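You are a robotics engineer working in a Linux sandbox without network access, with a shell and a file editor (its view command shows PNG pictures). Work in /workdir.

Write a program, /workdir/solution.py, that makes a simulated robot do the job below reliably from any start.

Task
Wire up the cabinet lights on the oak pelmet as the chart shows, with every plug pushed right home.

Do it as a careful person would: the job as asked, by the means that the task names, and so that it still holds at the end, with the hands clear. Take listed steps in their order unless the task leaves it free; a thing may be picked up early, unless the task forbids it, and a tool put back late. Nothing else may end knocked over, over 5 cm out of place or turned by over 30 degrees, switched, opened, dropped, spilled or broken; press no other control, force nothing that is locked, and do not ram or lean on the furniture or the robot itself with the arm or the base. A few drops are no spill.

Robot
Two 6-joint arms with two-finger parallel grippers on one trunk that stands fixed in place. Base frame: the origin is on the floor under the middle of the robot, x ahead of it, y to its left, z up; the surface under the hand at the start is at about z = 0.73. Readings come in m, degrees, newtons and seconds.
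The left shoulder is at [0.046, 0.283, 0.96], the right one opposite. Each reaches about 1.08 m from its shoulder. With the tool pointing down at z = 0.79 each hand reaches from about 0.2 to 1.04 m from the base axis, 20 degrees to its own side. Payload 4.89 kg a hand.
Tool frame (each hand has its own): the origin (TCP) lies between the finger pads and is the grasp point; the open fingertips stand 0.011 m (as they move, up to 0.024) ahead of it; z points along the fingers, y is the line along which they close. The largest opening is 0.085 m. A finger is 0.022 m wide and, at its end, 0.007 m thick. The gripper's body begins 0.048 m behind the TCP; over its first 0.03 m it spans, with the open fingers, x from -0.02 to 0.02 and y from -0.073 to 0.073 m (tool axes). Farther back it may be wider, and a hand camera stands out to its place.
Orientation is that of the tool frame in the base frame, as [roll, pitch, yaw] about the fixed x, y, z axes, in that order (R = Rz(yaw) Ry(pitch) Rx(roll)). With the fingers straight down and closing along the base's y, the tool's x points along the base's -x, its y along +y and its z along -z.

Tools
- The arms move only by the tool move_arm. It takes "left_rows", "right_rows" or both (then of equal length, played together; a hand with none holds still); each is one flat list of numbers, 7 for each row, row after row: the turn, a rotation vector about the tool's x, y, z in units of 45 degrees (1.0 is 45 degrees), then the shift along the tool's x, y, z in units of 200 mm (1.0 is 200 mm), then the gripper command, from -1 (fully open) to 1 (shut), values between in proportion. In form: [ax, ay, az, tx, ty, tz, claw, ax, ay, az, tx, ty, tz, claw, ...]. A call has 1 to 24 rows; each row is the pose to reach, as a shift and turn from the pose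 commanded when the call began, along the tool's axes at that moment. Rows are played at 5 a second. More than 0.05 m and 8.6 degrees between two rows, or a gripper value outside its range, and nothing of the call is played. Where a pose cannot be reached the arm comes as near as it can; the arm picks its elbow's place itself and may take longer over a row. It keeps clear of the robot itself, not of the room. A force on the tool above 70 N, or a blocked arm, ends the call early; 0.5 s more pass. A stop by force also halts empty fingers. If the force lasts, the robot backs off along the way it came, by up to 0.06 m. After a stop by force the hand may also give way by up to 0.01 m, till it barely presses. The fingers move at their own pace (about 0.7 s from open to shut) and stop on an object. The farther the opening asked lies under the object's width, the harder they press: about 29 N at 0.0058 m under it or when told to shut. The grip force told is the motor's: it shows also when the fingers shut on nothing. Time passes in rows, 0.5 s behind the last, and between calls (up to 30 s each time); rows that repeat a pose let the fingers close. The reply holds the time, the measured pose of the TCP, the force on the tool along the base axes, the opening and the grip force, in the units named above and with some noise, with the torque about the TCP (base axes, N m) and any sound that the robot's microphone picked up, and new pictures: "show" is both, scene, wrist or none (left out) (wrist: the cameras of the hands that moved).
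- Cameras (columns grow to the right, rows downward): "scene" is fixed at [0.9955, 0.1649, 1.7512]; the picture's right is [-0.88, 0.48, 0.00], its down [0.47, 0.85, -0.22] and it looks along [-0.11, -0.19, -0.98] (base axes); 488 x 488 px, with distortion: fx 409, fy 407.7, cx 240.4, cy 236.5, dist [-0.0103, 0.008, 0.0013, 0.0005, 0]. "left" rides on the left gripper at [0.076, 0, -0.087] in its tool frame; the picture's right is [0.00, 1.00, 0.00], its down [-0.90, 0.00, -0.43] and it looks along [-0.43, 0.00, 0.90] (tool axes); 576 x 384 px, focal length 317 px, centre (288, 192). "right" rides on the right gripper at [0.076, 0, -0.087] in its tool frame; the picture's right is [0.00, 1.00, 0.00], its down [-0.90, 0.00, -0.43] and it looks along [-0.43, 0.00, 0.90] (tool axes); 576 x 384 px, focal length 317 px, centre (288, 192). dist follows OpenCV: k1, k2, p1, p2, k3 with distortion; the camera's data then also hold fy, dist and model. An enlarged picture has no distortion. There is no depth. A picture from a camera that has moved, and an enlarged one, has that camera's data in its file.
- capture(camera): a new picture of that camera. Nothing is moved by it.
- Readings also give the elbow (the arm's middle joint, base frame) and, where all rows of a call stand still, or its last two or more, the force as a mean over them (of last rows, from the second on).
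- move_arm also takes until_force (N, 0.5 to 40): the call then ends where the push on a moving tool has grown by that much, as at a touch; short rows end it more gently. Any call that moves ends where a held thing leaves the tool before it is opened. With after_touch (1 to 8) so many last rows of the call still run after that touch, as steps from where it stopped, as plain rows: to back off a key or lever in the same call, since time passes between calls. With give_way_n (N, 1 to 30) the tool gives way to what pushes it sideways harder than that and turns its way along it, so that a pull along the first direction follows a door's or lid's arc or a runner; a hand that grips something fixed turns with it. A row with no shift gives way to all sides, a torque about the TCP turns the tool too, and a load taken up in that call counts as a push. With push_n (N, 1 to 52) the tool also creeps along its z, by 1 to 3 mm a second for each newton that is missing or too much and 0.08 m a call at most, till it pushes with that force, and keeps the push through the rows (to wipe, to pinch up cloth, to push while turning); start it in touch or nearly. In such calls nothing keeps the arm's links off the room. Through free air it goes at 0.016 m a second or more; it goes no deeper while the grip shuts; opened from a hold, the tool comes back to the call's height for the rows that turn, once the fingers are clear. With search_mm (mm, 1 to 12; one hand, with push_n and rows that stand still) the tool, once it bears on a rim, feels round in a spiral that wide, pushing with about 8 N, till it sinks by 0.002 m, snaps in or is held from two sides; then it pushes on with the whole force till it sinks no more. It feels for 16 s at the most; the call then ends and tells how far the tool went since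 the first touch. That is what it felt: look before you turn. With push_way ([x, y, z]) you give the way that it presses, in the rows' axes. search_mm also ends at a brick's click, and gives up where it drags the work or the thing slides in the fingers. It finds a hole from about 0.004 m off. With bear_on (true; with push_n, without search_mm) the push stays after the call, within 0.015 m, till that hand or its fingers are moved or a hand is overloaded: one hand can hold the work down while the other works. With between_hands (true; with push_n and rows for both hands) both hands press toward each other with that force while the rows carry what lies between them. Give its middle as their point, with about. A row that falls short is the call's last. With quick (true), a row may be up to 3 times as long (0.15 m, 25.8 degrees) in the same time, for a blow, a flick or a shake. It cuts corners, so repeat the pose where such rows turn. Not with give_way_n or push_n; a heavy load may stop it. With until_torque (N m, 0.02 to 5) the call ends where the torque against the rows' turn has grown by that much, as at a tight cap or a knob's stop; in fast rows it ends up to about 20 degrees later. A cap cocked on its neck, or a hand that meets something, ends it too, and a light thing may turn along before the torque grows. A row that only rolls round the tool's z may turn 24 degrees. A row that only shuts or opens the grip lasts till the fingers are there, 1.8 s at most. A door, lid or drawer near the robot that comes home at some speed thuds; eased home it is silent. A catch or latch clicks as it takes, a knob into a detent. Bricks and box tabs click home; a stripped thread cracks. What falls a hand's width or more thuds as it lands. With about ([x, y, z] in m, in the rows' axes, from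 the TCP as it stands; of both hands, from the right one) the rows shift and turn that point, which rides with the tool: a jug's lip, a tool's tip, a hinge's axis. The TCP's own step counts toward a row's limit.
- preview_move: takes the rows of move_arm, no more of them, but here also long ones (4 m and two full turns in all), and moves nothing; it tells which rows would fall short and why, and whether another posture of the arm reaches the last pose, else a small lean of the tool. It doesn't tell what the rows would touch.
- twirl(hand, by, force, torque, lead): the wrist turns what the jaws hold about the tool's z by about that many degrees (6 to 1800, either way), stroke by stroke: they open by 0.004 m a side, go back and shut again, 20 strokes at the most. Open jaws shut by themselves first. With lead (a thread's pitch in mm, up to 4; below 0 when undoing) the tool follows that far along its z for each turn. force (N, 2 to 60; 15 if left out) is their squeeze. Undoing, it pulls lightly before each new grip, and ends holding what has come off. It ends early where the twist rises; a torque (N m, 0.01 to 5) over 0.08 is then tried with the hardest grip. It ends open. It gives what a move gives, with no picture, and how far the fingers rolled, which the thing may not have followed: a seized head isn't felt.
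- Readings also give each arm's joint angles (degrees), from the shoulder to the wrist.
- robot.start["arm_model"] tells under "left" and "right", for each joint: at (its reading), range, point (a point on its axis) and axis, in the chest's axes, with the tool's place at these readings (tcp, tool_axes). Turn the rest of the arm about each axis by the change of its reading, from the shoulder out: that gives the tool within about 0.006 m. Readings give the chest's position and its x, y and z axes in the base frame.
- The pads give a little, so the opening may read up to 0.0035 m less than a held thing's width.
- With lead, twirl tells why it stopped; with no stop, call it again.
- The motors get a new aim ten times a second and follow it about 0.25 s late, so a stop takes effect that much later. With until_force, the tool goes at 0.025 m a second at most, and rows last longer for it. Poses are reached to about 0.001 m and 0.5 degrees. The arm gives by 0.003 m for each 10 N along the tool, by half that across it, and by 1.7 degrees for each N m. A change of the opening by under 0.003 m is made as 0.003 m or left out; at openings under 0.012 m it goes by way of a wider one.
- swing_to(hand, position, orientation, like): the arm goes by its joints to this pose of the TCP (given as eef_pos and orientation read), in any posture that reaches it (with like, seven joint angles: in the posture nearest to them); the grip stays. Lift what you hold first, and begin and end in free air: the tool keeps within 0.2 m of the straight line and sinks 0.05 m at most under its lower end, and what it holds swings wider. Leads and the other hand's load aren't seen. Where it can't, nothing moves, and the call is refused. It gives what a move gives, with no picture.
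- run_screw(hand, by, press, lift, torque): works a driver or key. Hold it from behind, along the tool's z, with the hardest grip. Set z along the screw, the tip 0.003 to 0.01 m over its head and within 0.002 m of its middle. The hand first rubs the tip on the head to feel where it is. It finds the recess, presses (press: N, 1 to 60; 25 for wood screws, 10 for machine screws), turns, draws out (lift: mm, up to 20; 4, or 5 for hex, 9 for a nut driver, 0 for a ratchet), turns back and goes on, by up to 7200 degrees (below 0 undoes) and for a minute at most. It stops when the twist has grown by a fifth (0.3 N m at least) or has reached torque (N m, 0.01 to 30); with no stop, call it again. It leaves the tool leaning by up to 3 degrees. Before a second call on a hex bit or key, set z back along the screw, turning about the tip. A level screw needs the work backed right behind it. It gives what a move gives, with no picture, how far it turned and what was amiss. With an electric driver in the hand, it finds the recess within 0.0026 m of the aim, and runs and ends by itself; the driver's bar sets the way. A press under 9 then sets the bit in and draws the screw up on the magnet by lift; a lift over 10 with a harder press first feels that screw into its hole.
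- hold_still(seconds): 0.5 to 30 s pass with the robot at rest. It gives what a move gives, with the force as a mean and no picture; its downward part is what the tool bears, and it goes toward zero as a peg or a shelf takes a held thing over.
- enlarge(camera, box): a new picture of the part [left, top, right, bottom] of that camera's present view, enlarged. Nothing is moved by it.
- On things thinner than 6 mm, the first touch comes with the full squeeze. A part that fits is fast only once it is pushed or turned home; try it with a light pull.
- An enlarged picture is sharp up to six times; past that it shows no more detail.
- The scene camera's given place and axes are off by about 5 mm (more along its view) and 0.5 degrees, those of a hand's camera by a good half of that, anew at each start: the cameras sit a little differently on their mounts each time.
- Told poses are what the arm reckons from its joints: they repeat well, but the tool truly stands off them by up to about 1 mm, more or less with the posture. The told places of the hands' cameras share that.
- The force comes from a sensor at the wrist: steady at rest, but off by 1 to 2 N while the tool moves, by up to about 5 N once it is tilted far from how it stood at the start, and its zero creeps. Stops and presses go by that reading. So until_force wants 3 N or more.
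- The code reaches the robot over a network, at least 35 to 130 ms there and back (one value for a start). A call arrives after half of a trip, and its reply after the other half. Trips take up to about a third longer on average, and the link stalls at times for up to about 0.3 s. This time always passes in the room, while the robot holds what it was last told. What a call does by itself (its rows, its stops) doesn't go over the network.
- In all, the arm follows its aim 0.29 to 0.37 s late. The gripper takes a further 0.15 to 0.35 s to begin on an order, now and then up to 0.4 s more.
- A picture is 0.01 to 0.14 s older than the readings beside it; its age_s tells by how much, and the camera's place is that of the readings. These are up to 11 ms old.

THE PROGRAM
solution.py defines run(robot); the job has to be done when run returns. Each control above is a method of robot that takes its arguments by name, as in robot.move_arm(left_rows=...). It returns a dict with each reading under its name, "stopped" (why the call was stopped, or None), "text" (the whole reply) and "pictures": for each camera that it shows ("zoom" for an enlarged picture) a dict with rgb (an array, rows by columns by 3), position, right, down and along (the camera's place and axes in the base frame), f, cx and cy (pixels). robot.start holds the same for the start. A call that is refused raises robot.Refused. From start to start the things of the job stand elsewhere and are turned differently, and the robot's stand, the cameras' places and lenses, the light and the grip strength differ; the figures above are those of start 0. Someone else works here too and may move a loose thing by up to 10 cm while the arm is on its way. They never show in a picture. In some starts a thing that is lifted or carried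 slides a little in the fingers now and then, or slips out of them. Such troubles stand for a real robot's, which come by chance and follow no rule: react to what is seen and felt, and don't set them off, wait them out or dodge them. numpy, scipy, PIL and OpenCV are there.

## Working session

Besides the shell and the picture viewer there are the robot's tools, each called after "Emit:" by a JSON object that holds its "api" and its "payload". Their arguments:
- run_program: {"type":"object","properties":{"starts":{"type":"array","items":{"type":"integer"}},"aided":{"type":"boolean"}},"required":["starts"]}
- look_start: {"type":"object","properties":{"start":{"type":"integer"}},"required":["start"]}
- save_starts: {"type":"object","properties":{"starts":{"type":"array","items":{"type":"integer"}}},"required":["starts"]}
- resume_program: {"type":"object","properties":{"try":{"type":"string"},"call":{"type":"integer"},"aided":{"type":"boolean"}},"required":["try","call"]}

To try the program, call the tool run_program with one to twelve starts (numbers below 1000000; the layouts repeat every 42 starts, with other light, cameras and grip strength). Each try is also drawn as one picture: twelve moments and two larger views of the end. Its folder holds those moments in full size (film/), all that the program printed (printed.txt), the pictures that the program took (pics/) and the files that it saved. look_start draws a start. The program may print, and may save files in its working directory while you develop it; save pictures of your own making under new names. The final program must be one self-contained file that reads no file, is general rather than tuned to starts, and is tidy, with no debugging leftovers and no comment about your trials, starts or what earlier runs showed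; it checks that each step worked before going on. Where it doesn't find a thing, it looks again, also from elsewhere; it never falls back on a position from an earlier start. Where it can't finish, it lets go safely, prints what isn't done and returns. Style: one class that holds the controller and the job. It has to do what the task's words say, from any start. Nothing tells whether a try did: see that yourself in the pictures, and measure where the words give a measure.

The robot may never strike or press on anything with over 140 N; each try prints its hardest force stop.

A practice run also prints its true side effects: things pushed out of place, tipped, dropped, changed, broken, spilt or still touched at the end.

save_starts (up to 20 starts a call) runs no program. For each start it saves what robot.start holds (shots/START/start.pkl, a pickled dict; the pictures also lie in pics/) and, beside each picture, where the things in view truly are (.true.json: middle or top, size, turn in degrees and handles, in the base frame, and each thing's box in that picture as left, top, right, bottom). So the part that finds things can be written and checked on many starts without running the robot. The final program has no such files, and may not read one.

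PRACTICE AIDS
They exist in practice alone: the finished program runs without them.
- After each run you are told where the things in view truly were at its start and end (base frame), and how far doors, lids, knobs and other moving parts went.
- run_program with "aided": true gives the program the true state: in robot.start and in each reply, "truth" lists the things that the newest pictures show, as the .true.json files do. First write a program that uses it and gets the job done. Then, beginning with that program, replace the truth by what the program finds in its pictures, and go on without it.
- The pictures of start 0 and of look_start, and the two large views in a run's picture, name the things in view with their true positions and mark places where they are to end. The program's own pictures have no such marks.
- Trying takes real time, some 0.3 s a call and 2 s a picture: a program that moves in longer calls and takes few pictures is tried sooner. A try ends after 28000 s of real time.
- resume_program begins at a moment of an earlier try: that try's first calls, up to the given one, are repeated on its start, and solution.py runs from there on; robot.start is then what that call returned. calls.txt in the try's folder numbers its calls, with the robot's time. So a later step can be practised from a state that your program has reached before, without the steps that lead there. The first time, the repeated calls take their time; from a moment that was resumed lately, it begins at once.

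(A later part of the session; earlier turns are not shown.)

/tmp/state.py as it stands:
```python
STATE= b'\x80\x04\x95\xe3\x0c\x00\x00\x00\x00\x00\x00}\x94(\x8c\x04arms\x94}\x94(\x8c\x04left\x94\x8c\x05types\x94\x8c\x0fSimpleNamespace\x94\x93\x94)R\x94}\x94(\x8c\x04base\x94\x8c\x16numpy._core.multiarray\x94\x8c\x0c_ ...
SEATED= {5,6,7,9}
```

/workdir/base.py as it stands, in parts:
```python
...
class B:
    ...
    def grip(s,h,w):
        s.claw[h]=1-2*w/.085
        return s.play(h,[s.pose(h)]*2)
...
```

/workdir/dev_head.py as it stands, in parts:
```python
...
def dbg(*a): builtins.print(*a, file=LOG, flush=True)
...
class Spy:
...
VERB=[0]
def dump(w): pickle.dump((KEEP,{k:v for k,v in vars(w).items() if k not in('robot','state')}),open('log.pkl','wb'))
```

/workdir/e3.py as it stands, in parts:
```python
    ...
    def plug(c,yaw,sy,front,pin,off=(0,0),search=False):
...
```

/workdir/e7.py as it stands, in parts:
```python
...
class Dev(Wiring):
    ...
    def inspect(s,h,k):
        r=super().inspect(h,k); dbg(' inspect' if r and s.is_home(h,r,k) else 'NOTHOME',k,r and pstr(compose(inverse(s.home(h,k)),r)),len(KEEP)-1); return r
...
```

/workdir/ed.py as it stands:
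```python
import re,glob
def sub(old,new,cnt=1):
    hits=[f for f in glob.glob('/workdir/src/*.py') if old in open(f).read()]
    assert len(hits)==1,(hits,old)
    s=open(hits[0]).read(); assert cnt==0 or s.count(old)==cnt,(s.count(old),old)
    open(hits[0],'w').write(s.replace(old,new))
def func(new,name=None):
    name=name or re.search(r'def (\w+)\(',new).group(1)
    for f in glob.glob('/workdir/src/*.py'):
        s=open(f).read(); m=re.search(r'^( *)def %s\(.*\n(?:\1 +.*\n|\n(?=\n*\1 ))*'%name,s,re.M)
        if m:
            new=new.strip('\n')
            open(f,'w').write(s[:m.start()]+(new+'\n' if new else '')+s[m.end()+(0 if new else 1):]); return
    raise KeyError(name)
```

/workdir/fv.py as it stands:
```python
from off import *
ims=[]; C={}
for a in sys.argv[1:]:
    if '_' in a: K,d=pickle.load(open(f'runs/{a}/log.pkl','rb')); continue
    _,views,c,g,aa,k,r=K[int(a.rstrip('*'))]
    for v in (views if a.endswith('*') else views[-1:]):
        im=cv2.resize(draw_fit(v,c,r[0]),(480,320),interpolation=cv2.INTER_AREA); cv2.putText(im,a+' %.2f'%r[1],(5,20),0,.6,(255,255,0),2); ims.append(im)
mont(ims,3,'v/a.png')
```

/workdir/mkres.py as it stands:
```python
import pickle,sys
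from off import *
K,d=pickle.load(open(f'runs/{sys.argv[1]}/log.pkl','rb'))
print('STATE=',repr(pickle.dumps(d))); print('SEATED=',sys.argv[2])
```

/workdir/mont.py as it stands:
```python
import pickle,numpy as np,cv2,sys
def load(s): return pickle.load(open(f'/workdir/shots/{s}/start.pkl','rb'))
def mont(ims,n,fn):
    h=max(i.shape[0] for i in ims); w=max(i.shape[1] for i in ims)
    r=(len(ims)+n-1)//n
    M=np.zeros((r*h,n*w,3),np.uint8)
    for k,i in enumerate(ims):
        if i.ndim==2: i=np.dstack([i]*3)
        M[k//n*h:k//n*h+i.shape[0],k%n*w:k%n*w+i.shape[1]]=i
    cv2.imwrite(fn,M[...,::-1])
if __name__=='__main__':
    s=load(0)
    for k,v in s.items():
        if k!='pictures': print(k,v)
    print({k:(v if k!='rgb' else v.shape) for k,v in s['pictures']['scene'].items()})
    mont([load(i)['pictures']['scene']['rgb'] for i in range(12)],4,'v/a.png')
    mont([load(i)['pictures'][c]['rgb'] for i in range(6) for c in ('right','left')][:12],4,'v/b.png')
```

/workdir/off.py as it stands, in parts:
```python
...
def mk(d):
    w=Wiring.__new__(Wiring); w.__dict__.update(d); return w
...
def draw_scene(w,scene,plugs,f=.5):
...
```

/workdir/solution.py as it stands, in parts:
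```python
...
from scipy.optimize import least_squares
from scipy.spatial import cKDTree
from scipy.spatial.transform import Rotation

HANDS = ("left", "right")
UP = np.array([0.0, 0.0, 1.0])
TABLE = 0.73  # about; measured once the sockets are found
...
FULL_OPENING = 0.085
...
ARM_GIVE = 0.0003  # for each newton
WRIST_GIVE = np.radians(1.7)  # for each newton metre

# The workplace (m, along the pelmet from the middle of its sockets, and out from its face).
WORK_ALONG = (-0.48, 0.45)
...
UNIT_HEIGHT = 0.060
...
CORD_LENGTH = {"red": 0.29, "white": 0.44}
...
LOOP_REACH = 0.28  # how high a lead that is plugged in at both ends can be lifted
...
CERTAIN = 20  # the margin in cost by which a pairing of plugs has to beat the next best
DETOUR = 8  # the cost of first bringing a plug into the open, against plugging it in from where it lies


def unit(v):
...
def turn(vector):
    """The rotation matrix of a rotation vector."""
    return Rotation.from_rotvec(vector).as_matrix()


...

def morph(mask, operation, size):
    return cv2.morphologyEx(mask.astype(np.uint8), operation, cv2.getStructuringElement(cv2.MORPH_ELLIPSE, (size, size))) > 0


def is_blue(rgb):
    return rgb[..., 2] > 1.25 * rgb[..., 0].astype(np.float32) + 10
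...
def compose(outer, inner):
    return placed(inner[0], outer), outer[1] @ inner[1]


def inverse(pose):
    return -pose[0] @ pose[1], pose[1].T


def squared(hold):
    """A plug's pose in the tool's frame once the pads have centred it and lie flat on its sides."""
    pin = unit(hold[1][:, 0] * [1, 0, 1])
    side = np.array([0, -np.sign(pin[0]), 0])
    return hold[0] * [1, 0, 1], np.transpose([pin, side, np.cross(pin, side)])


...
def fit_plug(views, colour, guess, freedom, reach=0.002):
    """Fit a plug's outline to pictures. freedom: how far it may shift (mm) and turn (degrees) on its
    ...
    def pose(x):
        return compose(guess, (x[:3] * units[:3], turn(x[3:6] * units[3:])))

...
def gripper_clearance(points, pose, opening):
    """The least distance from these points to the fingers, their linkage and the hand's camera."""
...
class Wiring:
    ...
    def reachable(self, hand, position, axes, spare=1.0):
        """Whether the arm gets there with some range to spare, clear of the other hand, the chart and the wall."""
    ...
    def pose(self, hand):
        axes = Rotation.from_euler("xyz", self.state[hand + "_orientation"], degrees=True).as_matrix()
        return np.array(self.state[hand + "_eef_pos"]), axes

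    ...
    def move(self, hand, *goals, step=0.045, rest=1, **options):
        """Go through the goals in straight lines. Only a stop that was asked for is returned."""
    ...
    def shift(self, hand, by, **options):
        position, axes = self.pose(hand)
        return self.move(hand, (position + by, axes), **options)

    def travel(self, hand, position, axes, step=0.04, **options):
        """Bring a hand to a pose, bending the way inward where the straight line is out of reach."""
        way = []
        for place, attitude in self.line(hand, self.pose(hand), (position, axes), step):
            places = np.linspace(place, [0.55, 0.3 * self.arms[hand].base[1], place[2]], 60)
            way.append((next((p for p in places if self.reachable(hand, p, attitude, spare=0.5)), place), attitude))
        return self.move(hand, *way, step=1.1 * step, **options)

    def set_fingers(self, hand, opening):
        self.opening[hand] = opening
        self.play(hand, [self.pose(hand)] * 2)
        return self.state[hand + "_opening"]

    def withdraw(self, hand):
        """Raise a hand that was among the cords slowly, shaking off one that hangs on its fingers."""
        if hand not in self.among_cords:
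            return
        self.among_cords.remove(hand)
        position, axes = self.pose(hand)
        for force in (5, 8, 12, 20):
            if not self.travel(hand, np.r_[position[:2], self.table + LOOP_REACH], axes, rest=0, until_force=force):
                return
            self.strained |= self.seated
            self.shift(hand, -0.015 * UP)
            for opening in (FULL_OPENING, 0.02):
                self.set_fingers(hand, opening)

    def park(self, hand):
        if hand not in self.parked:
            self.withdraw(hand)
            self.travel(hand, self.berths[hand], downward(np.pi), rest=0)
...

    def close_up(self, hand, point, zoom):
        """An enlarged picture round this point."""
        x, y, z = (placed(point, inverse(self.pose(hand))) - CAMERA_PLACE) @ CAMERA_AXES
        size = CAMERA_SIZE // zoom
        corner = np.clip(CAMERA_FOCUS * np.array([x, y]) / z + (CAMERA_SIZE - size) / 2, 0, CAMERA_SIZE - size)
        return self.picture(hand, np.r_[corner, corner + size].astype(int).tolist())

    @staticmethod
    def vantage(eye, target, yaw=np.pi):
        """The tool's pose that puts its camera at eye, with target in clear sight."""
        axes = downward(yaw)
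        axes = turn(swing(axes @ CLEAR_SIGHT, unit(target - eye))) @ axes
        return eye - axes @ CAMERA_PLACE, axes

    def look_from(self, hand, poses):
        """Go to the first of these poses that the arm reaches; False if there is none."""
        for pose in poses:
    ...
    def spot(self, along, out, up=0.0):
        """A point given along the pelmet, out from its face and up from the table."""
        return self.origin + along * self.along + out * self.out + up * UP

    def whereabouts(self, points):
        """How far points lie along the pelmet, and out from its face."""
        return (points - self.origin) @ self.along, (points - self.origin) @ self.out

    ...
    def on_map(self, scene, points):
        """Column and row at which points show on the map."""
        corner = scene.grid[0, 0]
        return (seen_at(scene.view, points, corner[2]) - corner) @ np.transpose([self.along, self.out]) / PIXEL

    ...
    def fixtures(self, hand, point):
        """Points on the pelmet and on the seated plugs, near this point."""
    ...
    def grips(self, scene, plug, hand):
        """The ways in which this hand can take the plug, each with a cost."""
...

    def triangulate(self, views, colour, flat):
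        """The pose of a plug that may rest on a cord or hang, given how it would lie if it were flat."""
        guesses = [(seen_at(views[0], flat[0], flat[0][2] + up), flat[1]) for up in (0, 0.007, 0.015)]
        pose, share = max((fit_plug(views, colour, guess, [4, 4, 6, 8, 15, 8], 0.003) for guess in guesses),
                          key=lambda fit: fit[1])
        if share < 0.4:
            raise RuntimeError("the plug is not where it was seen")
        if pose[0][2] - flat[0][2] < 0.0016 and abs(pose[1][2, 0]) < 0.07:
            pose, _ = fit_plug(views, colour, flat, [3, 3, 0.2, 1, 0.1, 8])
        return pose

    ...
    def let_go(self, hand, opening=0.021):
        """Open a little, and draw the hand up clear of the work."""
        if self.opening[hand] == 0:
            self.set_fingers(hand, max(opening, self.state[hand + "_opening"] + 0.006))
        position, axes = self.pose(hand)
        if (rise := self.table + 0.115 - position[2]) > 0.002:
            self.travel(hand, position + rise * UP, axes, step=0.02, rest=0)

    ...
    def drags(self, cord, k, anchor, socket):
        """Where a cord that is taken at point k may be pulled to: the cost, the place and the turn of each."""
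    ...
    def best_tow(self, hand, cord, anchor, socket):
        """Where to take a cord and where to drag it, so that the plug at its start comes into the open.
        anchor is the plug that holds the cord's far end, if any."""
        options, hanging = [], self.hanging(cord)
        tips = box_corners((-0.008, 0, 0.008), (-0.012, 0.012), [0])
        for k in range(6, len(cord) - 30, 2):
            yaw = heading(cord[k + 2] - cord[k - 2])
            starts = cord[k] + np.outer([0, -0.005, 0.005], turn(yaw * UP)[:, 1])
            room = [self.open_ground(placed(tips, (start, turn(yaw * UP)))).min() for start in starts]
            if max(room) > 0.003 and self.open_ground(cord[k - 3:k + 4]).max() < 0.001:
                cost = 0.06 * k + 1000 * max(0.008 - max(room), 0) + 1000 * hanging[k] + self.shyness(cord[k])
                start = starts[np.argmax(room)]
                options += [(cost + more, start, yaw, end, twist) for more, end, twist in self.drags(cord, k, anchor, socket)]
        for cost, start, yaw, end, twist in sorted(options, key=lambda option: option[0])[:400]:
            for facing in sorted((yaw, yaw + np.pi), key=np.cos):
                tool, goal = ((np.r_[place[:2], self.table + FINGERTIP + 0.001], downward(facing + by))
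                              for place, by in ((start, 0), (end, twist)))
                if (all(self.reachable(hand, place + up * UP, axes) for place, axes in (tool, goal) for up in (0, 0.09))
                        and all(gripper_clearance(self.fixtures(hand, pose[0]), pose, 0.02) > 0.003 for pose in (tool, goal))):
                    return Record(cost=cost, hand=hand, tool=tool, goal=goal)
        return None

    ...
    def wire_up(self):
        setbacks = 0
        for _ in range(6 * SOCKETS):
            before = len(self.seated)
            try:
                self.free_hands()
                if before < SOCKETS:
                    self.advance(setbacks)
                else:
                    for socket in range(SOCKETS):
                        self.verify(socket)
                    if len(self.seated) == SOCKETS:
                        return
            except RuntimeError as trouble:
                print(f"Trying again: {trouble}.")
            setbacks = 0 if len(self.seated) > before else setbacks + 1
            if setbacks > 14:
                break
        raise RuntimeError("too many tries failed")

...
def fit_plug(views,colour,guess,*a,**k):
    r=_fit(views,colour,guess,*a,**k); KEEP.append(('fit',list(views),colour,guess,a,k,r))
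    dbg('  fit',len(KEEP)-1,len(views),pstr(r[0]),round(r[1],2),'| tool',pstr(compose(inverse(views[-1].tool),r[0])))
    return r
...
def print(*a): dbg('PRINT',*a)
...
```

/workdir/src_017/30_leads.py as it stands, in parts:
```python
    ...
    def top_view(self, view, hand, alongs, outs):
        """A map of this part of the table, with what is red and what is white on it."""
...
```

View /workdir/runs/020_start200/film.png

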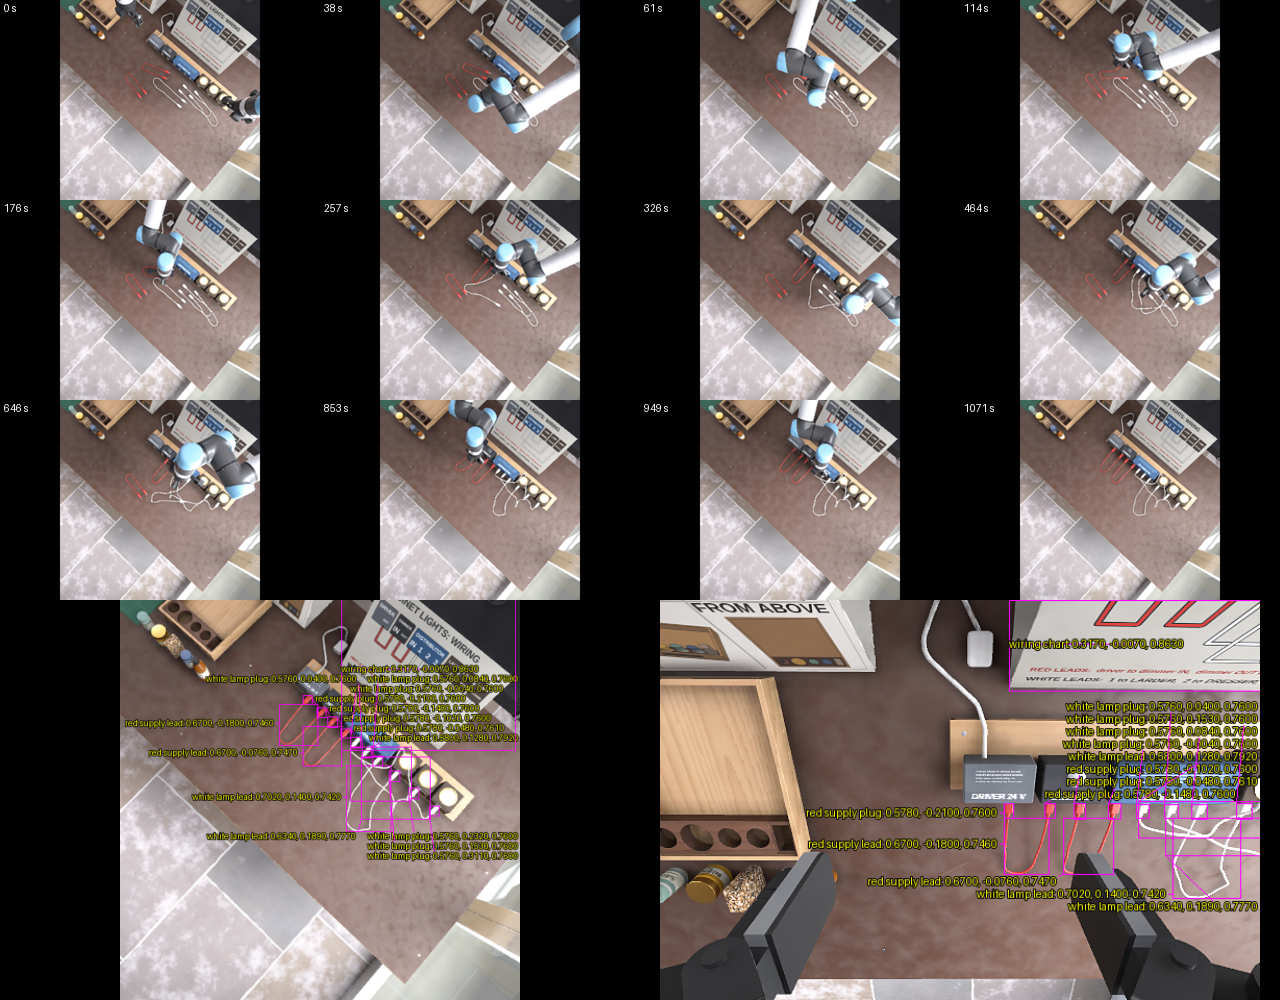

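```bash
cd /workdir && cat > /tmp/p.py <<'EOF'
from ed import *
func('''
    def push_home(self, hand, hold, socket):
        """Push straight in, allowing for the arm's give, till the plug snaps; then press it against its seat."""
        home = self.home(hand, socket)
        offset = np.clip(compose(inverse(home), compose(self.pose(hand), hold))[0][1:], -0.0003, 0.0003)
        for pushes in range(3):
            last = self.snapped or socket in self.latched & self.strained
            force = 26 if last or pushes == 0 else 38
            aim = np.r_[ARM_GIVE * force, offset], turn([0, -WRIST_GIVE * force * hold[0][2], 0])
            self.move(hand, compose(compose(home, aim), inverse(hold)), step=0.001, rest=6,
                      until_force=min(force + 6, 40))
            self.shift(hand, ARM_GIVE * (self.force(hand) @ self.out) * 0.8 * self.out)
            if last:
                break
        if self.snapped:
            self.latched.add(socket)
        self.strained.discard(socket)
''')
EOF
PYTHONPATH=. python /tmp/p.py
python mkres.py 020_start194 "set()" > /tmp/state.py && cat > e8.py <<'EOF'
def run(robot):
    w=Dev(Spy(robot)); w.__dict__.update(pickle.loads(STATE)); w.seated=set(SEATED); w.latched=set(SEATED); w.strained=set(); w.handled=[]; w.tries=[0]*10
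    w.pairs={c:[] for c in CORD_LENGTH}; w.parked={'right'}; VERB[0]=1
    try:
        w.opening['left']=0; w.snapped=False
        w.push_home('left',(np.array([.0058,0,.0197]),np.diag([1.,-1,-1])),4)
        w.let_go('left'); w.inspect('left',4)
    except Exception: dbg('CRASH',traceback.format_exc())
    w.scene=None; dump(w)
EOF
cat src/*.py dev_head.py e7.py /tmp/state.py e8.py > solution.py
```

```text
(no output)
```

Emit:
{"api": "resume_program", "payload": {"try": "020_start194", "call": 235}}

```text
start 194: the program ran to its end; ended at 388 s after 10 calls; force stops 0; side effects: none; picture: runs/021_start194/film.png
truly, at the start (base frame, m): red supply lead middle [0.7, -0.268, 0.733]; red supply plug middle [0.733, -0.179, 0.736], turned 90.0 degrees; red supply plug middle [0.692, -0.173, 0.736], turned 69.0 degrees; red supply lead middle [0.664, -0.086, 0.733]; red supply plug middle [0.663, 0.01, 0.736], turned 111.0 degrees; red supply plug middle [0.623, 0.0, 0.736], turned 90.0 degrees; white lamp lead middle [0.721, 0.02, 0.732]; white lamp plug middle [0.758, 0.149, 0.736], turned 92.0 degrees; white lamp plug middle [0.717, 0.154, 0.736], turned 82.0 degrees; white lamp lead middle [0.835, 0.381, 0.732]; white lamp plug middle [0.793, 0.254, 0.736], turned 69.0 degrees; white lamp plug middle [0.756, 0.273, 0.736], turned 64.0 degrees; white lamp lead middle [0.614, 0.25, 0.732]; white lamp plug middle [0.646, 0.123, 0.736], turned 97.0 degrees; white lamp plug middle [0.605, 0.113, 0.736], turned 111.0 degrees; oak oil bottle middle [0.737, -0.473, 0.783], turned 90.0 degrees
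truly, at the end (base frame, m): red supply lead middle [0.669, -0.136, 0.745]; red supply plug middle [0.578, -0.098, 0.76], turned -85.0 degrees; red supply plug middle [0.578, -0.16, 0.76], turned 49.0 degrees; red supply lead middle [0.67, -0.028, 0.745]; red supply plug middle [0.578, 0.002, 0.76], turned 36.0 degrees; red supply plug middle [0.578, -0.052, 0.76], turned -27.0 degrees; white lamp lead middle [0.726, 0.004, 0.738]; white lamp plug middle [0.758, 0.149, 0.736], turned 60.0 degrees; white lamp plug middle [0.576, 0.046, 0.76], turned -31.0 degrees; white lamp lead middle [0.835, 0.381, 0.732]; white lamp plug middle [0.793, 0.254, 0.736], turned 69.0 degrees; white lamp plug middle [0.756, 0.273, 0.736], turned 64.0 degrees; white lamp lead middle [0.614, 0.25, 0.732]; white lamp plug middle [0.646, 0.123, 0.736], turned 97.0 degrees; white lamp plug middle [0.605, 0.113, 0.736], turned 111.0 degrees; wiring chart middle [0.33, 0.123, 0.863], turned 93.0 degrees
```

```bash
cd /workdir && cut -c1-230 runs/021_start194/out.txt
```

```text
   # 1 375.7 left {'until_force': 32}  [0.5841, 0.0461, 0.7811] [-179.9, 0.6, 180.0] [21.8, 0.2, -4.4] 0.0123 {'heard': 'snap'}
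   # 2 376.8 left {}  [0.5843, 0.0461, 0.7807] [-179.9, -0.1, -180.0] [8.6, -0.3, -2.4] 0.0123 {}
   # 3 380.3 left {'until_force': 32}  [0.5842, 0.0461, 0.7808] [-180.0, 0.1, -179.8] [30.3, -1.0, -7.1] 0.0123 {}
   # 4 381.4 left {}  [0.5843, 0.0462, 0.7805] [-180.0, -0.8, -179.8] [10.9, 0.3, -1.6] 0.0123 {}
 push [-4.7  0.5  0.8] [-0.   1.4  0. ] False [-0.   0.1  0.4] [ 0.  -0.8  0.2] True
   # 5 383.2 left {}  [0.5844, 0.0462, 0.7805] [-180.0, -0.8, -179.9] [-0.3, 1.1, 0.6] 0.0213 {}
   # 6 384.7 left {}  [0.5817, 0.0459, 0.8454] [179.9, -1.5, -179.9] [-0.4, 1.3, 0.3] 0.0213 {}
   # 7 386.2 left {}  [0.6317, 0.0462, 0.8475] [180.0, -14.0, 179.8] [-1.4, 1.1, -0.6] 0.0851 {}
  fit 0 1 [577.3  46.2 763.4] [  -0.7   12.3 -180. ] 0.75 | tool [32.4 -0.2 94.7] [179.4 -26.3  -0.3]
  fit 1 1 [578.7  46.1 760.4] [   0.    -3.7 -180. ] 0.76 | tool [30.3 -0.3 97.3] [-179.9  -10.3   -0.2]
  fit 2 1 [579.5  46.1 761.1] [ -0.6  -4.1 180. ] 0.6 | tool [29.7 -0.2 96.5] [179.5  -9.9  -0.2]
   # 9 388.1 left {}  [0.6307, 0.0892, 0.8491] [-170.8, -13.4, 176.6] [-0.7, 1.4, -0.3] 0.0851 {}
  fit 3 2 [576.8  45.9 760.2] [   2.2    1.9 -179.4] 0.58 | tool [ 29.2 -30.1 104.5] [173.6 -15.7  -1.6]
  fit 4 2 [578.9  46.1 760.7] [   0.4   -0.8 -180. ] 0.9 | tool [ 27.3 -30.  103.5] [171.8 -13.   -1.4]
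  fit 5 2 [579.5  46.1 760.8] [ -0.2  -1.9 179.8] 0.77 | tool [ 26.8 -29.9 103.2] [171.2 -11.9  -1.3]
 inspect 4 [-0.7  0.2  0.2] [ 0.4 -0.8  0. ] 5
```

```bash
cd /workdir && for s in 198 200 201; do echo == $s; grep -v "^  fit" runs/020_start$s/out.txt | grep -B12 -A6 "lead is caught" | cut -c1-190; done
```

```text
== 198
survey 5 right call 245 t 390.5 [2, 3, 6, 7, 8]
  seen red (-133,278,-89)>1:inf (-132,236,-89)>0:inf
  seen white (-17,104,110)>3:145 (173,250,95)>2:145 (168,209,95)>1:145 S(201,13,0)>0:145
TOW left [168. 132.] [252. 217.] 5.5
   # 246 400.4 right {}  [0.43, -0.2906, 1.1299] [179.6, 0.0, -180.0] [0.9, 0.4, 0.1] 0.0853 {}
   # 247 404.3 left {}  [0.6966, 0.1492, 0.845] [-180.0, -0.2, -176.0] [0.2, 0.0, 0.3] 0.017 {}
   # 248 405.8 left {}  [0.6965, 0.1492, 0.7849] [-180.0, -0.2, -176.0] [0.1, -0.5, -0.2] 0.017 {}
   # 249 409.1 left {'until_force': 4}  [0.6971, 0.1485, 0.7546] [179.7, 0.3, -176.0] [0.2, -0.5, 0.0] 0.017 {}
   # 250 410.6 left {}  [0.6971, 0.1486, 0.7546] [-179.9, 0.5, -176.0] [0.2, -0.2, 0.4] 0.0025 {}
   # 251 413.3 left {'until_force': 6}  [0.6971, 0.1479, 0.805] [-179.8, 0.6, -176.0] [-0.7, -1.1, -0.8] 0.0025 {}
   # 252 415.1 left {'until_force': 6} stopped in row 2 (left hand): the force on the tool changed by as much as w [0.7084, 0.1584, 0.804] [-179.9, 0.0, -166.9] [-2.2, -4.0, -1.5] 0.0025 {'s
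   # 253 416.6 left {'until_force': 12}  [0.6979, 0.1498, 0.8048] [-179.6, 0.8, -176.4] [0.3, -0.5, 0.7] 0.0025 {}
PRINT Trying again: the lead is caught or has slipped.
survey 6 left call 265 t 432.5 [2, 3, 6, 7, 8]
  seen red (-132,236,-89)>1:inf (-133,278,-89)>0:inf
  seen white (173,252,95)>2:144 (-17,105,110)>3:144 (168,210,95)>0:144 S(201,13,0)>1:144
TAKE white [-17. 105.] -> 4 left 1.8 True
 took 1.9 True [-5.7 -0.  20.2] [180.    0.3 180. ] 0.0124 
 held [-5.4 -0.  20.1] [180.    0.4 180. ] 57
== 200
   # 320 551.2 left {}  [0.8233, 0.2009, 0.8451] [179.9, -0.3, -174.0] [-0.7, 1.2, -0.3] 0.0204 {}
survey 8 left call 329 t 560.7 [2, 3, 4, 5, 6, 8, 9]
  seen red (-100,250,-99)>1:inf (-107,291,-99)>0:inf
  seen white (185,89,-4)>1:inf S(53,13,0)>0:inf
TOW left [177. 150.] [237. 254.] 4.1
   # 330 568.3 left {}  [0.7161, 0.2086, 0.8448] [-179.9, 0.0, 165.9] [-0.6, 0.9, 0.6] 0.0172 {}
   # 331 569.9 left {}  [0.7163, 0.2084, 0.7848] [-179.9, 0.0, 166.0] [-0.2, 0.4, 0.7] 0.0172 {}
   # 332 573.0 left {'until_force': 4}  [0.7159, 0.2081, 0.7551] [-179.9, 0.0, 166.0] [-0.5, 0.5, 0.6] 0.0172 {}
   # 333 574.7 left {}  [0.7156, 0.2081, 0.7556] [-179.9, 0.0, 166.0] [-0.3, -0.2, 2.4] 0.0044 {}
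   # 334 577.5 left {'until_force': 6}  [0.7152, 0.2084, 0.8044] [-179.9, 0.0, 166.0] [0.1, 0.9, -0.5] 0.0028 {}
   # 335 579.9 left {'until_force': 6} stopped in row 4 (left hand): the force on the tool changed by as much as w [0.745, 0.225, 0.802] [-180.0, -0.3, 177.6] [-2.8, -2.7, -0.8] 0.0028 {'sto
   # 336 582.2 left {'until_force': 12}  [0.7164, 0.209, 0.803] [-180.0, 0.0, 166.8] [0.2, 1.4, 0.2] 0.0028 {}
PRINT Trying again: the lead is caught or has slipped.
survey 9 left call 348 t 598.8 [2, 3, 4, 5, 6, 8, 9]
  seen red (-108,292,-99)>1:inf (-102,250,-99)>0:inf
  seen white (186,89,-14)>1:inf S(53,13,0)>0:inf
TAKE white [186.  89.] -> 7 left 3.1 True
PRINT Trying again: there is less room to take the plug than it seemed.
survey 10 left call 358 t 609.7 [2, 3, 4, 5, 6, 8, 9]
== 201
 inspect 6 [-0.4 -0.1 -0.5] [-0.2 -1.4  0.5] 89
survey 9 right call 366 t 656.5 [0, 1, 2, 3, 4, 5, 6, 8, 9]
  seen white (127,205,125)>1:inf S(53,13,0)>0:inf
TOW left [220. 176.] [375. 134.] 5.7
   # 367 662.5 right {}  [0.4307, -0.2901, 1.1295] [179.8, 0.2, 180.0] [-0.7, -0.5, 0.6] 0.0851 {}
   # 368 665.9 left {}  [0.7415, 0.1009, 0.8455] [-179.9, 0.1, -136.9] [0.9, 0.4, 0.1] 0.017 {}
   # 369 667.4 left {}  [0.7419, 0.101, 0.7856] [-179.9, 0.1, -136.9] [1.1, 0.4, 0.5] 0.017 {}
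   # 370 670.7 left {'until_force': 4}  [0.7407, 0.1011, 0.7552] [-179.9, 0.1, -136.4] [1.1, -0.4, 0.0] 0.017 {}
   # 371 672.2 left {}  [0.7407, 0.1011, 0.7552] [-179.9, 0.1, -136.5] [1.3, -0.4, 0.0] 0.0022 {}
   # 372 675.0 left {'until_force': 6}  [0.7405, 0.1006, 0.8056] [-179.9, 0.1, -136.4] [1.4, 0.2, -0.7] 0.0022 {}
   # 373 682.5 left {'until_force': 6} stopped in row 11 (left hand): the force on the tool changed by as much as  [0.6994, 0.2529, 0.7993] [179.5, -0.4, -75.1] [0.2, -5.0, -1.1] 0.0019 {'st
   # 374 689.7 left {'until_force': 12}  [0.7409, 0.102, 0.799] [179.8, 0.4, -136.5] [1.3, 1.0, -1.1] 0.0019 {}
PRINT Trying again: the lead is caught or has slipped.
survey 10 left call 386 t 705.6 [0, 1, 2, 3, 4, 5, 6, 8, 9]
  seen white (231,113,0)>1:inf S(53,13,0)>0:inf
TAKE white [231. 113.] -> 7 left 7.0 True
 took 3.4 True [ 4.5 -0.  18.9] [180.   -0.2   0. ] 0.0126 retreat
 held [ 5.1 -0.  19.3] [180.   -0.6   0. ] 96
   # 400 746.2 left {'push_n': 16, 'search_mm': 4} stopped in row 3 (left hand): it sank and bears again, or is held from two  [0.5915, 0.0025, 0.7832] [-179.9, 0.0, 180.0] [1.8, -0.5, -0.4]
```

```bash
cd /workdir && cat > sv2.py <<'EOF'
from off import *
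ims=[]
for a in sys.argv[1:]:
    if '_' in a: K,d=pickle.load(open(f'runs/{a}/log.pkl','rb')); w=mk(d); S=[k for k in K if k[0]=='survey']; r=a[-3:]; continue
    _,v,h,pairs,seated=S[int(a)]; w.seated=seated
    sc=w.top_view(v,h,(-.12,.38),(0,.30)); im=draw_scene(w,sc,[],.45)[0]
    cv2.putText(im,r+':'+a,(5,260),0,.7,(255,255,0),2); ims.append(im)
mont(ims,3,'v/a.png')
EOF
python sv2.py 020_start198 5 020_start200 6 7 8 9 11 020_start201 8 9 10
```

```text
(no output)
```

View /workdir/v/a.png

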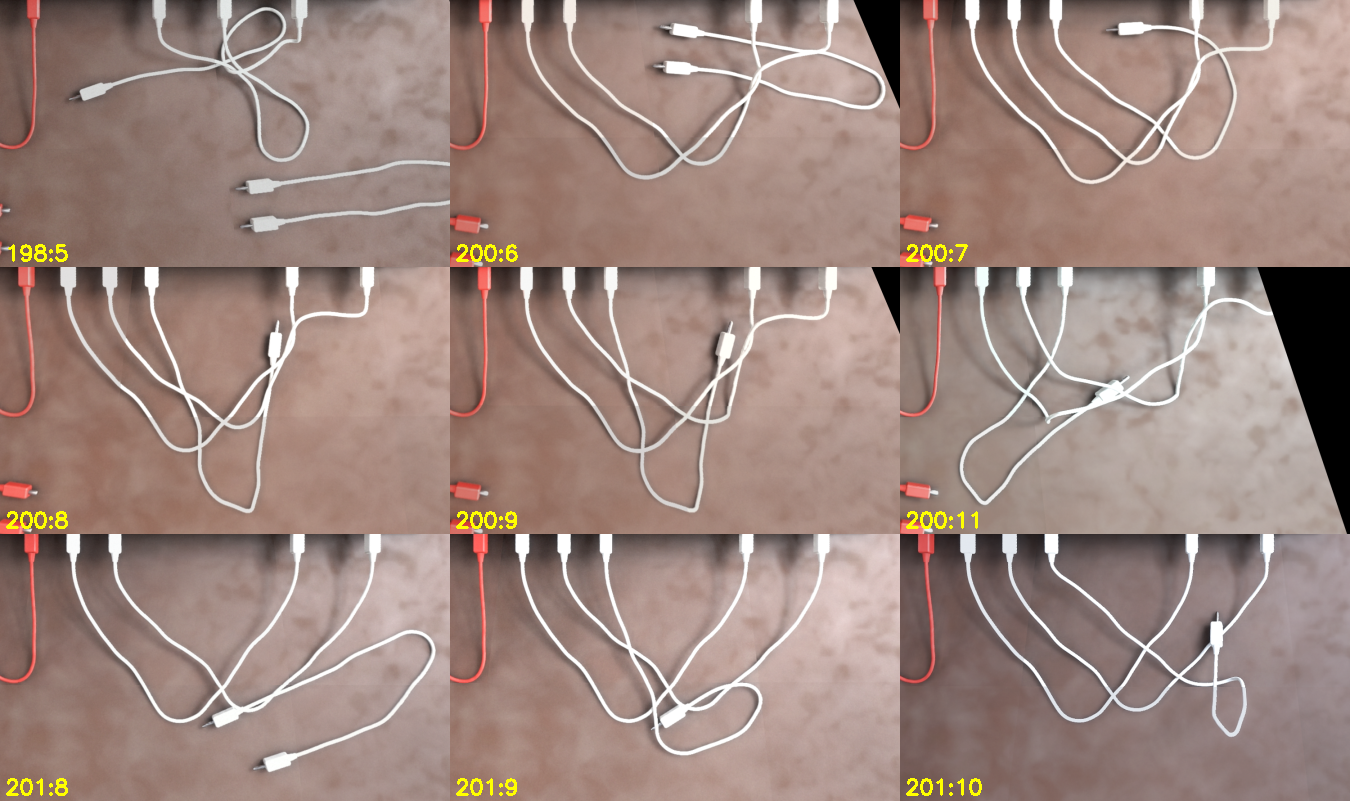

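```bash
cd /workdir && for s in 186 190 192; do grep -B8 -A1 "^SLID" runs/017_start$s/out.txt | grep -v "seen" | tail -5 | cut -c1-170; done; python fv.py 017_start186 77 78 017_start190 5 6 017_start192 95 96
```

```text
  fit 77 2 [739.8  -9.5 742.1] [ -0.2 -27.8 105.9] 0.96 | tool [ 6.  -0.9 39.3] [179.8  27.6   0.2]
 took 5.9 True [ 7.8  0.  22.3] [180.    0.2   0. ] 0.0125 retreat
  fit 78 1 [621.7 -65.6 782.9] [  0.    0.4 179.1] 0.59 | tool [ 9. -0. 25.] [-180.    -0.1    0.6]
SLID None 78
   # 306 488.6 right {'until_force': 4} stopped in row 16 (right hand): the force on the tool changed by as much as [0.6479, -0.0428, 0.771] [-179.9, 0.3, -179.8] [0.9, -
  fit 5 2 [ 639.8 -344.4  735.9] [-0.1 -0.  90.3] 0.97 | tool [ 5.8  0.  44.7] [179.9   0.3   0.1]
 took 1.3 True [ 5.9 -0.  19.2] [180.   -0.1   0. ] 0.0124 
  fit 6 1 [ 622.8 -260.8  784.6] [ -0.    0.1 179.7] 0.38 | tool [ 5.7 -0.4 19.3] [180.   -0.1   0. ]
SLID None 6
LAID [-220.  165.]
  fit 95 2 [839.8 175.  736.6] [ -0.2  -0.  -90. ] 0.98 | tool [ 5.9 -0.1 47.7] [-179.9    0.     0.2]
 took 6.7 True [ 5.7  0.  22.1] [180.   -0.2   0. ] 0.0125 
  fit 96 1 [720.4 260.2 785.5] [ -0.   -0.5 179.7] 0.06 | tool [ 9.  -0.5 22.6] [-179.9    0.1    0.4]
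SLID None 96
LAID [270. 105.]
```

View /workdir/v/a.png

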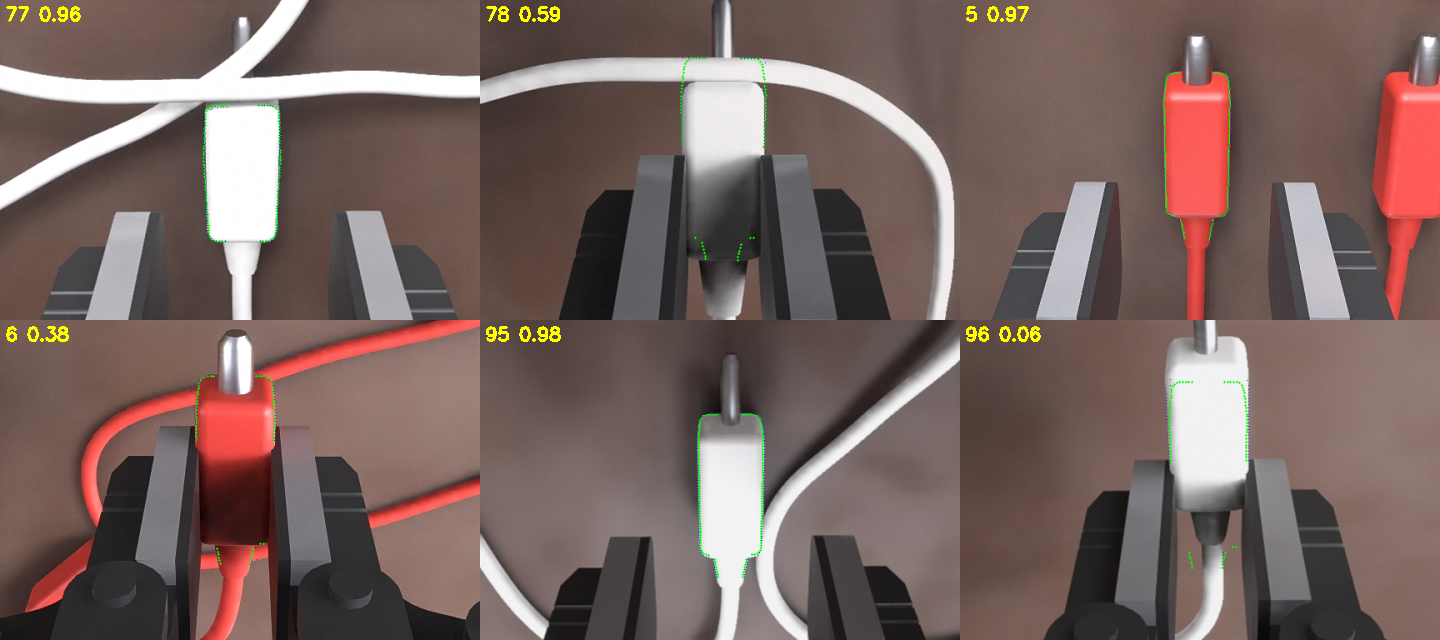

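```bash
cd /workdir && cat > /tmp/p.py <<'EOF'
from ed import *
func('''
    def push_home(self, hand, hold, socket):
        """Push straight in, allowing for the arm's give, till the plug snaps; then press it against its seat."""
        def push(force):
            aim = np.r_[ARM_GIVE * force, offset], turn([0, -WRIST_GIVE * force * hold[0][2], 0])
            goal = compose(compose(home, aim), inverse(hold))
            self.move(hand, goal, step=0.001, rest=6, until_force=min(force + 6, 40))
            self.shift(hand, ARM_GIVE * (self.force(hand) @ self.out) * 0.8 * self.out)

        home = self.home(hand, socket)
        offset = np.clip(compose(inverse(home), compose(self.pose(hand), hold))[0][1:], -0.0003, 0.0003)
        for force in (FIRM_PUSH, HARD_PUSH):
            if not self.snapped and socket not in self.latched & self.strained:
                push(force)
        if self.snapped:
            self.latched.add(socket)
        if socket in self.latched:
            push(FIRM_PUSH)
        self.strained.discard(socket)
''')
sub('''WRIST_GIVE = np.radians(1.7)  # for each newton metre
''','''WRIST_GIVE = np.radians(1.7)  # for each newton metre
FIRM_PUSH, HARD_PUSH = 26, 38  # newtons
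''')
EOF
PYTHONPATH=. python /tmp/p.py; cat src/*.py > solution.py; awk 'length>120{print FILENAME":"FNR": "length": "$0}' src/*.py; python - <<'EOF'
import re,ast
s=open('/workdir/solution.py').read(); t=ast.parse(s)
names=set()
for n in ast.walk(t):
    if isinstance(n,ast.FunctionDef): names.add(n.name)
    if isinstance(n,ast.Name) and n.id.isupper(): names.add(n.id)
    if isinstance(n,ast.Attribute) and isinstance(n.value,ast.Name) and n.value.id=='self': names.add(n.attr)
    if isinstance(n,(ast.Import,ast.ImportFrom)):
        for a in n.names: names.add(a.asname or a.name)
print([n for n in names if len(re.findall(r'\b%s\b'%n,s))<2])
for f in ast.walk(t):
    if isinstance(f,ast.FunctionDef):
        st={n.id for n in ast.walk(f) if isinstance(n,ast.Name) and isinstance(n.ctx,ast.Store)}|{a.arg for a in f.args.args}
        ld={n.id for n in ast.walk(f) if isinstance(n,ast.Name) and isinstance(n.ctx,ast.Load)}
        if st-ld-{'_'}: print(f.name,st-ld-{'_'})
EOF
```

```text
src/00_head.py:136: 125:     return cv2.morphologyEx(mask.astype(np.uint8), operation, cv2.getStructuringElement(cv2.MORPH_ELLIPSE, (size, size))) > 0
src/05_shapes.py:128: 125:     wide = opening / 2 + np.interp(up, [0.004, 0.006, 0.03, 0.045, 0.056, 0.09], [0.008, 0.0135, 0.018, 0.032, 0.037, 0.058])
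src/10_motion.py:10: 123:         self.berths = {hand: np.array([0.43, 0.29 * np.sign(arm.base[1]), TABLE + 0.4]) for hand, arm in self.arms.items()}
src/30_leads.py:7: 122:         along = 0.6 * self.whereabouts(self.sockets["left"][wanted].mean(0))[0] + (0, 0.09, -0.09, 0.2, -0.2)[attempt % 5]
src/30_leads.py:8: 127:         eyes = [self.spot(along, out, up) for out, up in ((0.14, 0.55), (0.2, 0.53), (0.08, 0.51), (0.02, 0.46), (0.14, 0.42))]
src/30_leads.py:115: 121:         plugs += [Record(pose=self.home(scene.hand, k), colour=colour, socket=k) for k in unfinished if k in self.seated]
src/40_handling.py:6: 123:         profile = [(0.004, 0.004), (0.004, 0.014), *((0, up) for up in np.linspace(0.02, UNIT_HEIGHT, 6)), (-0.025, 0.068)]
src/40_handling.py:59: 124:                 grips.append(Record(cost=cost, hand=hand, tool=tool, opening=opening, firm=raised < 0.0035, retreat=retreat,
src/40_handling.py:135: 125:             self.move(hand, (position + grip.retreat * UP, axes), (position + grip.retreat, axes), step=0.005, until_force=6)
src/40_handling.py:188: 123:         return ndimage.map_coordinates(self.scene.room, np.moveaxis(self.on_map(self.scene, points), -1, 0)[::-1], order=1)
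src/40_handling.py:227: 129:         good = (abs(along) < 0.42).all(0) & (abs(out - 0.21) < 0.15).all(0) & (np.linalg.norm(body[0] - cord[0], axis=1) > 0.025)
src/40_handling.py:244: 126:                 options += [(cost + more, start, yaw, end, twist) for more, end, twist in self.drags(cord, k, anchor, socket)]
src/40_handling.py:250: 127:                         and all(gripper_clearance(self.fixtures(hand, pose[0]), pose, 0.02) > 0.003 for pose in (tool, goal))):
src/40_handling.py:324: 121:         """Look down on a socket, and from aside too unless its plug is clearly home. Returns the plug's pose, if any."""
src/40_handling.py:333: 122:             pose, share = max((fit_plug(views, self.colour[socket], (position + out * self.out, axes), [3, 2, 2, 5, 8, 5])
src/40_handling.py:358: 128:         hand = min(HANDS, key=lambda h: np.linalg.norm(self.arms[h].base - self.sockets[h][socket]) + 0.03 * (h in self.parked))
['cKDTree', '__init__']
triangulate {'self'}
```

```bash
cd /workdir && cat > /tmp/p.py <<'EOF'
from ed import *
sub('from scipy.spatial import cKDTree\n','')
func('''
def morph(mask, operation, size):
    disc = cv2.getStructuringElement(cv2.MORPH_ELLIPSE, (size, size))
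    return cv2.morphologyEx(mask.astype(np.uint8), operation, disc) > 0
''')
sub('''    wide = opening / 2 + np.interp(up, [0.004, 0.006, 0.03, 0.045, 0.056, 0.09], [0.008, 0.0135, 0.018, 0.032, 0.037, 0.058])
    fingers = np.maximum.reduce([abs(x) - thick, abs(y) - wide, -up])''','''    wide = np.interp(up, [0.004, 0.006, 0.03, 0.045, 0.056, 0.09], [0.008, 0.0135, 0.018, 0.032, 0.037, 0.058])
    fingers = np.maximum.reduce([abs(x) - thick, abs(y) - opening / 2 - wide, -up])''')
sub('''        self.berths = {hand: np.array([0.43, 0.29 * np.sign(arm.base[1]), TABLE + 0.4]) for hand, arm in self.arms.items()}
''','''        self.berths = {hand: np.array([0.43, 0.29 * side, TABLE + 0.4]) for hand, side in zip(HANDS, (1, -1))}
''')
sub('''        along = 0.6 * self.whereabouts(self.sockets["left"][wanted].mean(0))[0] + (0, 0.09, -0.09, 0.2, -0.2)[attempt % 5]
        eyes = [self.spot(along, out, up) for out, up in ((0.14, 0.55), (0.2, 0.53), (0.08, 0.51), (0.02, 0.46), (0.14, 0.42))]
''','''        station, _ = self.whereabouts(self.sockets["left"][wanted].mean(0))
        along = 0.6 * station + (0, 0.09, -0.09, 0.2, -0.2)[attempt % 5]
        eyes = [self.spot(along, out, up)
                for out, up in ((0.14, 0.55), (0.2, 0.53), (0.08, 0.51), (0.02, 0.46), (0.14, 0.42))]
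''')
sub('''        plugs += [Record(pose=self.home(scene.hand, k), colour=colour, socket=k) for k in unfinished if k in self.seated]
''','''        plugs += [Record(pose=self.home(scene.hand, k), colour=colour, socket=k)
                  for k in unfinished if k in self.seated]
''')
sub('''        profile = [(0.004, 0.004), (0.004, 0.014), *((0, up) for up in np.linspace(0.02, UNIT_HEIGHT, 6)), (-0.025, 0.068)]
''','''        face = [(0, up) for up in np.linspace(0.02, UNIT_HEIGHT, 6)]
        profile = [(0.004, 0.004), (0.004, 0.014), *face, (-0.025, 0.068)]
''')
sub('''                grips.append(Record(cost=cost, hand=hand, tool=tool, opening=opening, firm=raised < 0.0035, retreat=retreat,
                                    hold=squared(compose(inverse(tool), (plug.pose[0], frame)))))''','''                grips.append(Record(cost=cost, hand=hand, tool=tool, opening=opening, firm=raised < 0.0035,
                                    retreat=retreat, hold=squared(compose(inverse(tool), (plug.pose[0], frame)))))''')
sub('''            self.move(hand, (position + grip.retreat * UP, axes), (position + grip.retreat, axes), step=0.005, until_force=6)
''','''            self.move(hand, (position + grip.retreat * UP, axes), (position + grip.retreat, axes),
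                      step=0.005, until_force=6)
''')
sub('''        return ndimage.map_coordinates(self.scene.room, np.moveaxis(self.on_map(self.scene, points), -1, 0)[::-1], order=1)
''','''        columns, rows = np.moveaxis(self.on_map(self.scene, points), -1, 0)
        return ndimage.map_coordinates(self.scene.room, [rows, columns], order=1)
''')
sub('''        good = (abs(along) < 0.42).all(0) & (abs(out - 0.21) < 0.15).all(0) & (np.linalg.norm(body[0] - cord[0], axis=1) > 0.025)
''','''        good = (abs(along) < 0.42).all(0) & (abs(out - 0.21) < 0.15).all(0)
        good &= np.linalg.norm(body[0] - cord[0], axis=1) > 0.025
''')
sub('''                options += [(cost + more, start, yaw, end, twist) for more, end, twist in self.drags(cord, k, anchor, socket)]
''','''                options += [(cost + more, start, yaw, end, twist)
                            for more, end, twist in self.drags(cord, k, anchor, socket)]
''')
sub('''                if (all(self.reachable(hand, place + up * UP, axes) for place, axes in (tool, goal) for up in (0, 0.09))
                        and all(gripper_clearance(self.fixtures(hand, pose[0]), pose, 0.02) > 0.003 for pose in (tool, goal))):
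''','''                if all(self.reachable(hand, place, axes) and self.reachable(hand, place + 0.09 * UP, axes)
                       and gripper_clearance(self.fixtures(hand, place), (place, axes), 0.02) > 0.003
                       for place, axes in (tool, goal)):
''')
sub('''Look down on a socket, and from aside too unless its plug is clearly home. Returns the plug's pose, if any.''','''The pose of the plug in a socket, if any: seen from above and, unless it is clearly home, from aside too.''')
sub('''            pose, share = max((fit_plug(views, self.colour[socket], (position + out * self.out, axes), [3, 2, 2, 5, 8, 5])
                               for out in (0, 0.004, 0.008)), key=lambda fit: fit[1])
''','''            guesses = [(position + out * self.out, axes) for out in (0, 0.004, 0.008)]
            pose, share = max((fit_plug(views, self.colour[socket], guess, [3, 2, 2, 5, 8, 5]) for guess in guesses),
                              key=lambda fit: fit[1])
''')
sub('''        hand = min(HANDS, key=lambda h: np.linalg.norm(self.arms[h].base - self.sockets[h][socket]) + 0.03 * (h in self.parked))
''','''        hand = min(HANDS, key=lambda hand: np.linalg.norm(self.arms[hand].base - self.sockets[hand][socket])
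                   + 0.03 * (hand in self.parked))
''')
sub('''    def triangulate(self, views''','''    @staticmethod
    def triangulate(views''')
func('''
    def withdraw(self, hand):
        """Raise a hand that was among the cords slowly, shaking off one that hangs on its fingers."""
        if hand not in self.among_cords:
            return
        self.among_cords.remove(hand)
        position, axes = self.pose(hand)
        for force in (5, 8, 12, 20):
            if not self.travel(hand, np.r_[position[:2], self.table + LOOP_REACH], axes, rest=0, until_force=force):
                return
            self.strained |= self.seated
            self.travel(hand, position - 0.02 * UP, axes, step=0.02)
            for opening in (FULL_OPENING, 0.02):
                self.set_fingers(hand, opening)
        self.among_cords.add(hand)
        raise RuntimeError("a cord hangs on the fingers")
''')
sub('''DETOUR = 8  # the cost of first bringing a plug into the open, against plugging it in from where it lies
''','''DETOUR = 8  # the cost of first bringing a plug into the open, against plugging it in from where it lies
TROUBLES = (RuntimeError, ValueError, IndexError, cv2.error)  # a step that failed, or a picture that makes no sense
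''')
sub('except RuntimeError as trouble','except TROUBLES as trouble',3)
EOF
PYTHONPATH=. python /tmp/p.py; cat src/*.py > solution.py; awk 'length>120{print FILENAME":"FNR": "length": "$0}' src/*.py; python -c "import solution"; grep -n -B3 -A1 "# ------" solution.py | cut -c1-100 | head -70; grep -n -B4 "^class\|^def box_corners" solution.py
```

```text
308-        self.handled = []  # where the fingers were sent to grip
309-        self.snapped = False
310-
311:    # ---------------------------------------------------------------- the arms
312-
--
450-        """Make room for this hand."""
451-        self.park(HANDS[hand == "left"])
452-
453:    # ---------------------------------------------------------------- the cameras
454-
--
507-        """How far points lie along the pelmet, and out from its face."""
508-        return (points - self.origin) @ self.along, (points - self.origin) @ self.out
509-
510:    # ---------------------------------------------------------------- the pelmet and its chart
511-
--
698-        return [("red" if redness(rgb[:30, a]).mean() > 55 else "white", ends.index(a), ends.ind
699-                for a, b in lines]
700-
701:    # ---------------------------------------------------------------- seeing the leads
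702-
--
894-            ways.append(Record(cost=total, path=self.off_map(scene, path[::-1])))
895-        return ways
896-
897:    # ---------------------------------------------------------------- planning a grip
898-
--
982-                best = min(best, Record(**vars(grip), total=total, direct=errand is not None), k
983-        return best
984-
985:    # ---------------------------------------------------------------- taking and laying down
986-
--
1168-        self.carry(hand, position + 0.045 * UP, axes)
1169-        self.put_down(hand)
1170-
1171:    # ---------------------------------------------------------------- plugging in
1172-
--
1280-            print(f"The plug in socket {socket + 1} goes no deeper, but may not be right home."
1281-        self.seated.add(socket)
1282-
1283:    # ---------------------------------------------------------------- the job
1284-
149-    r, g, b = np.moveaxis(rgb.astype(np.float32), -1, 0)
150-    return 255 * (r - g - np.maximum(g - b, 0)) / (r + g + 20)
151-
152-
153:def box_corners(xs, ys, zs):
--
282-    camera = np.maximum.reduce([abs(x - 0.07) - 0.03, abs(y) - 0.03, 0.09 - up])
283-    return np.minimum(fingers, camera).min(initial=1.0)
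284-
285-
286:class Wiring:
```

```bash
cd /workdir && cat src/*.py dev_head.py e7.py > solution.py; python -c "import solution"
```

```text
(no output)
```

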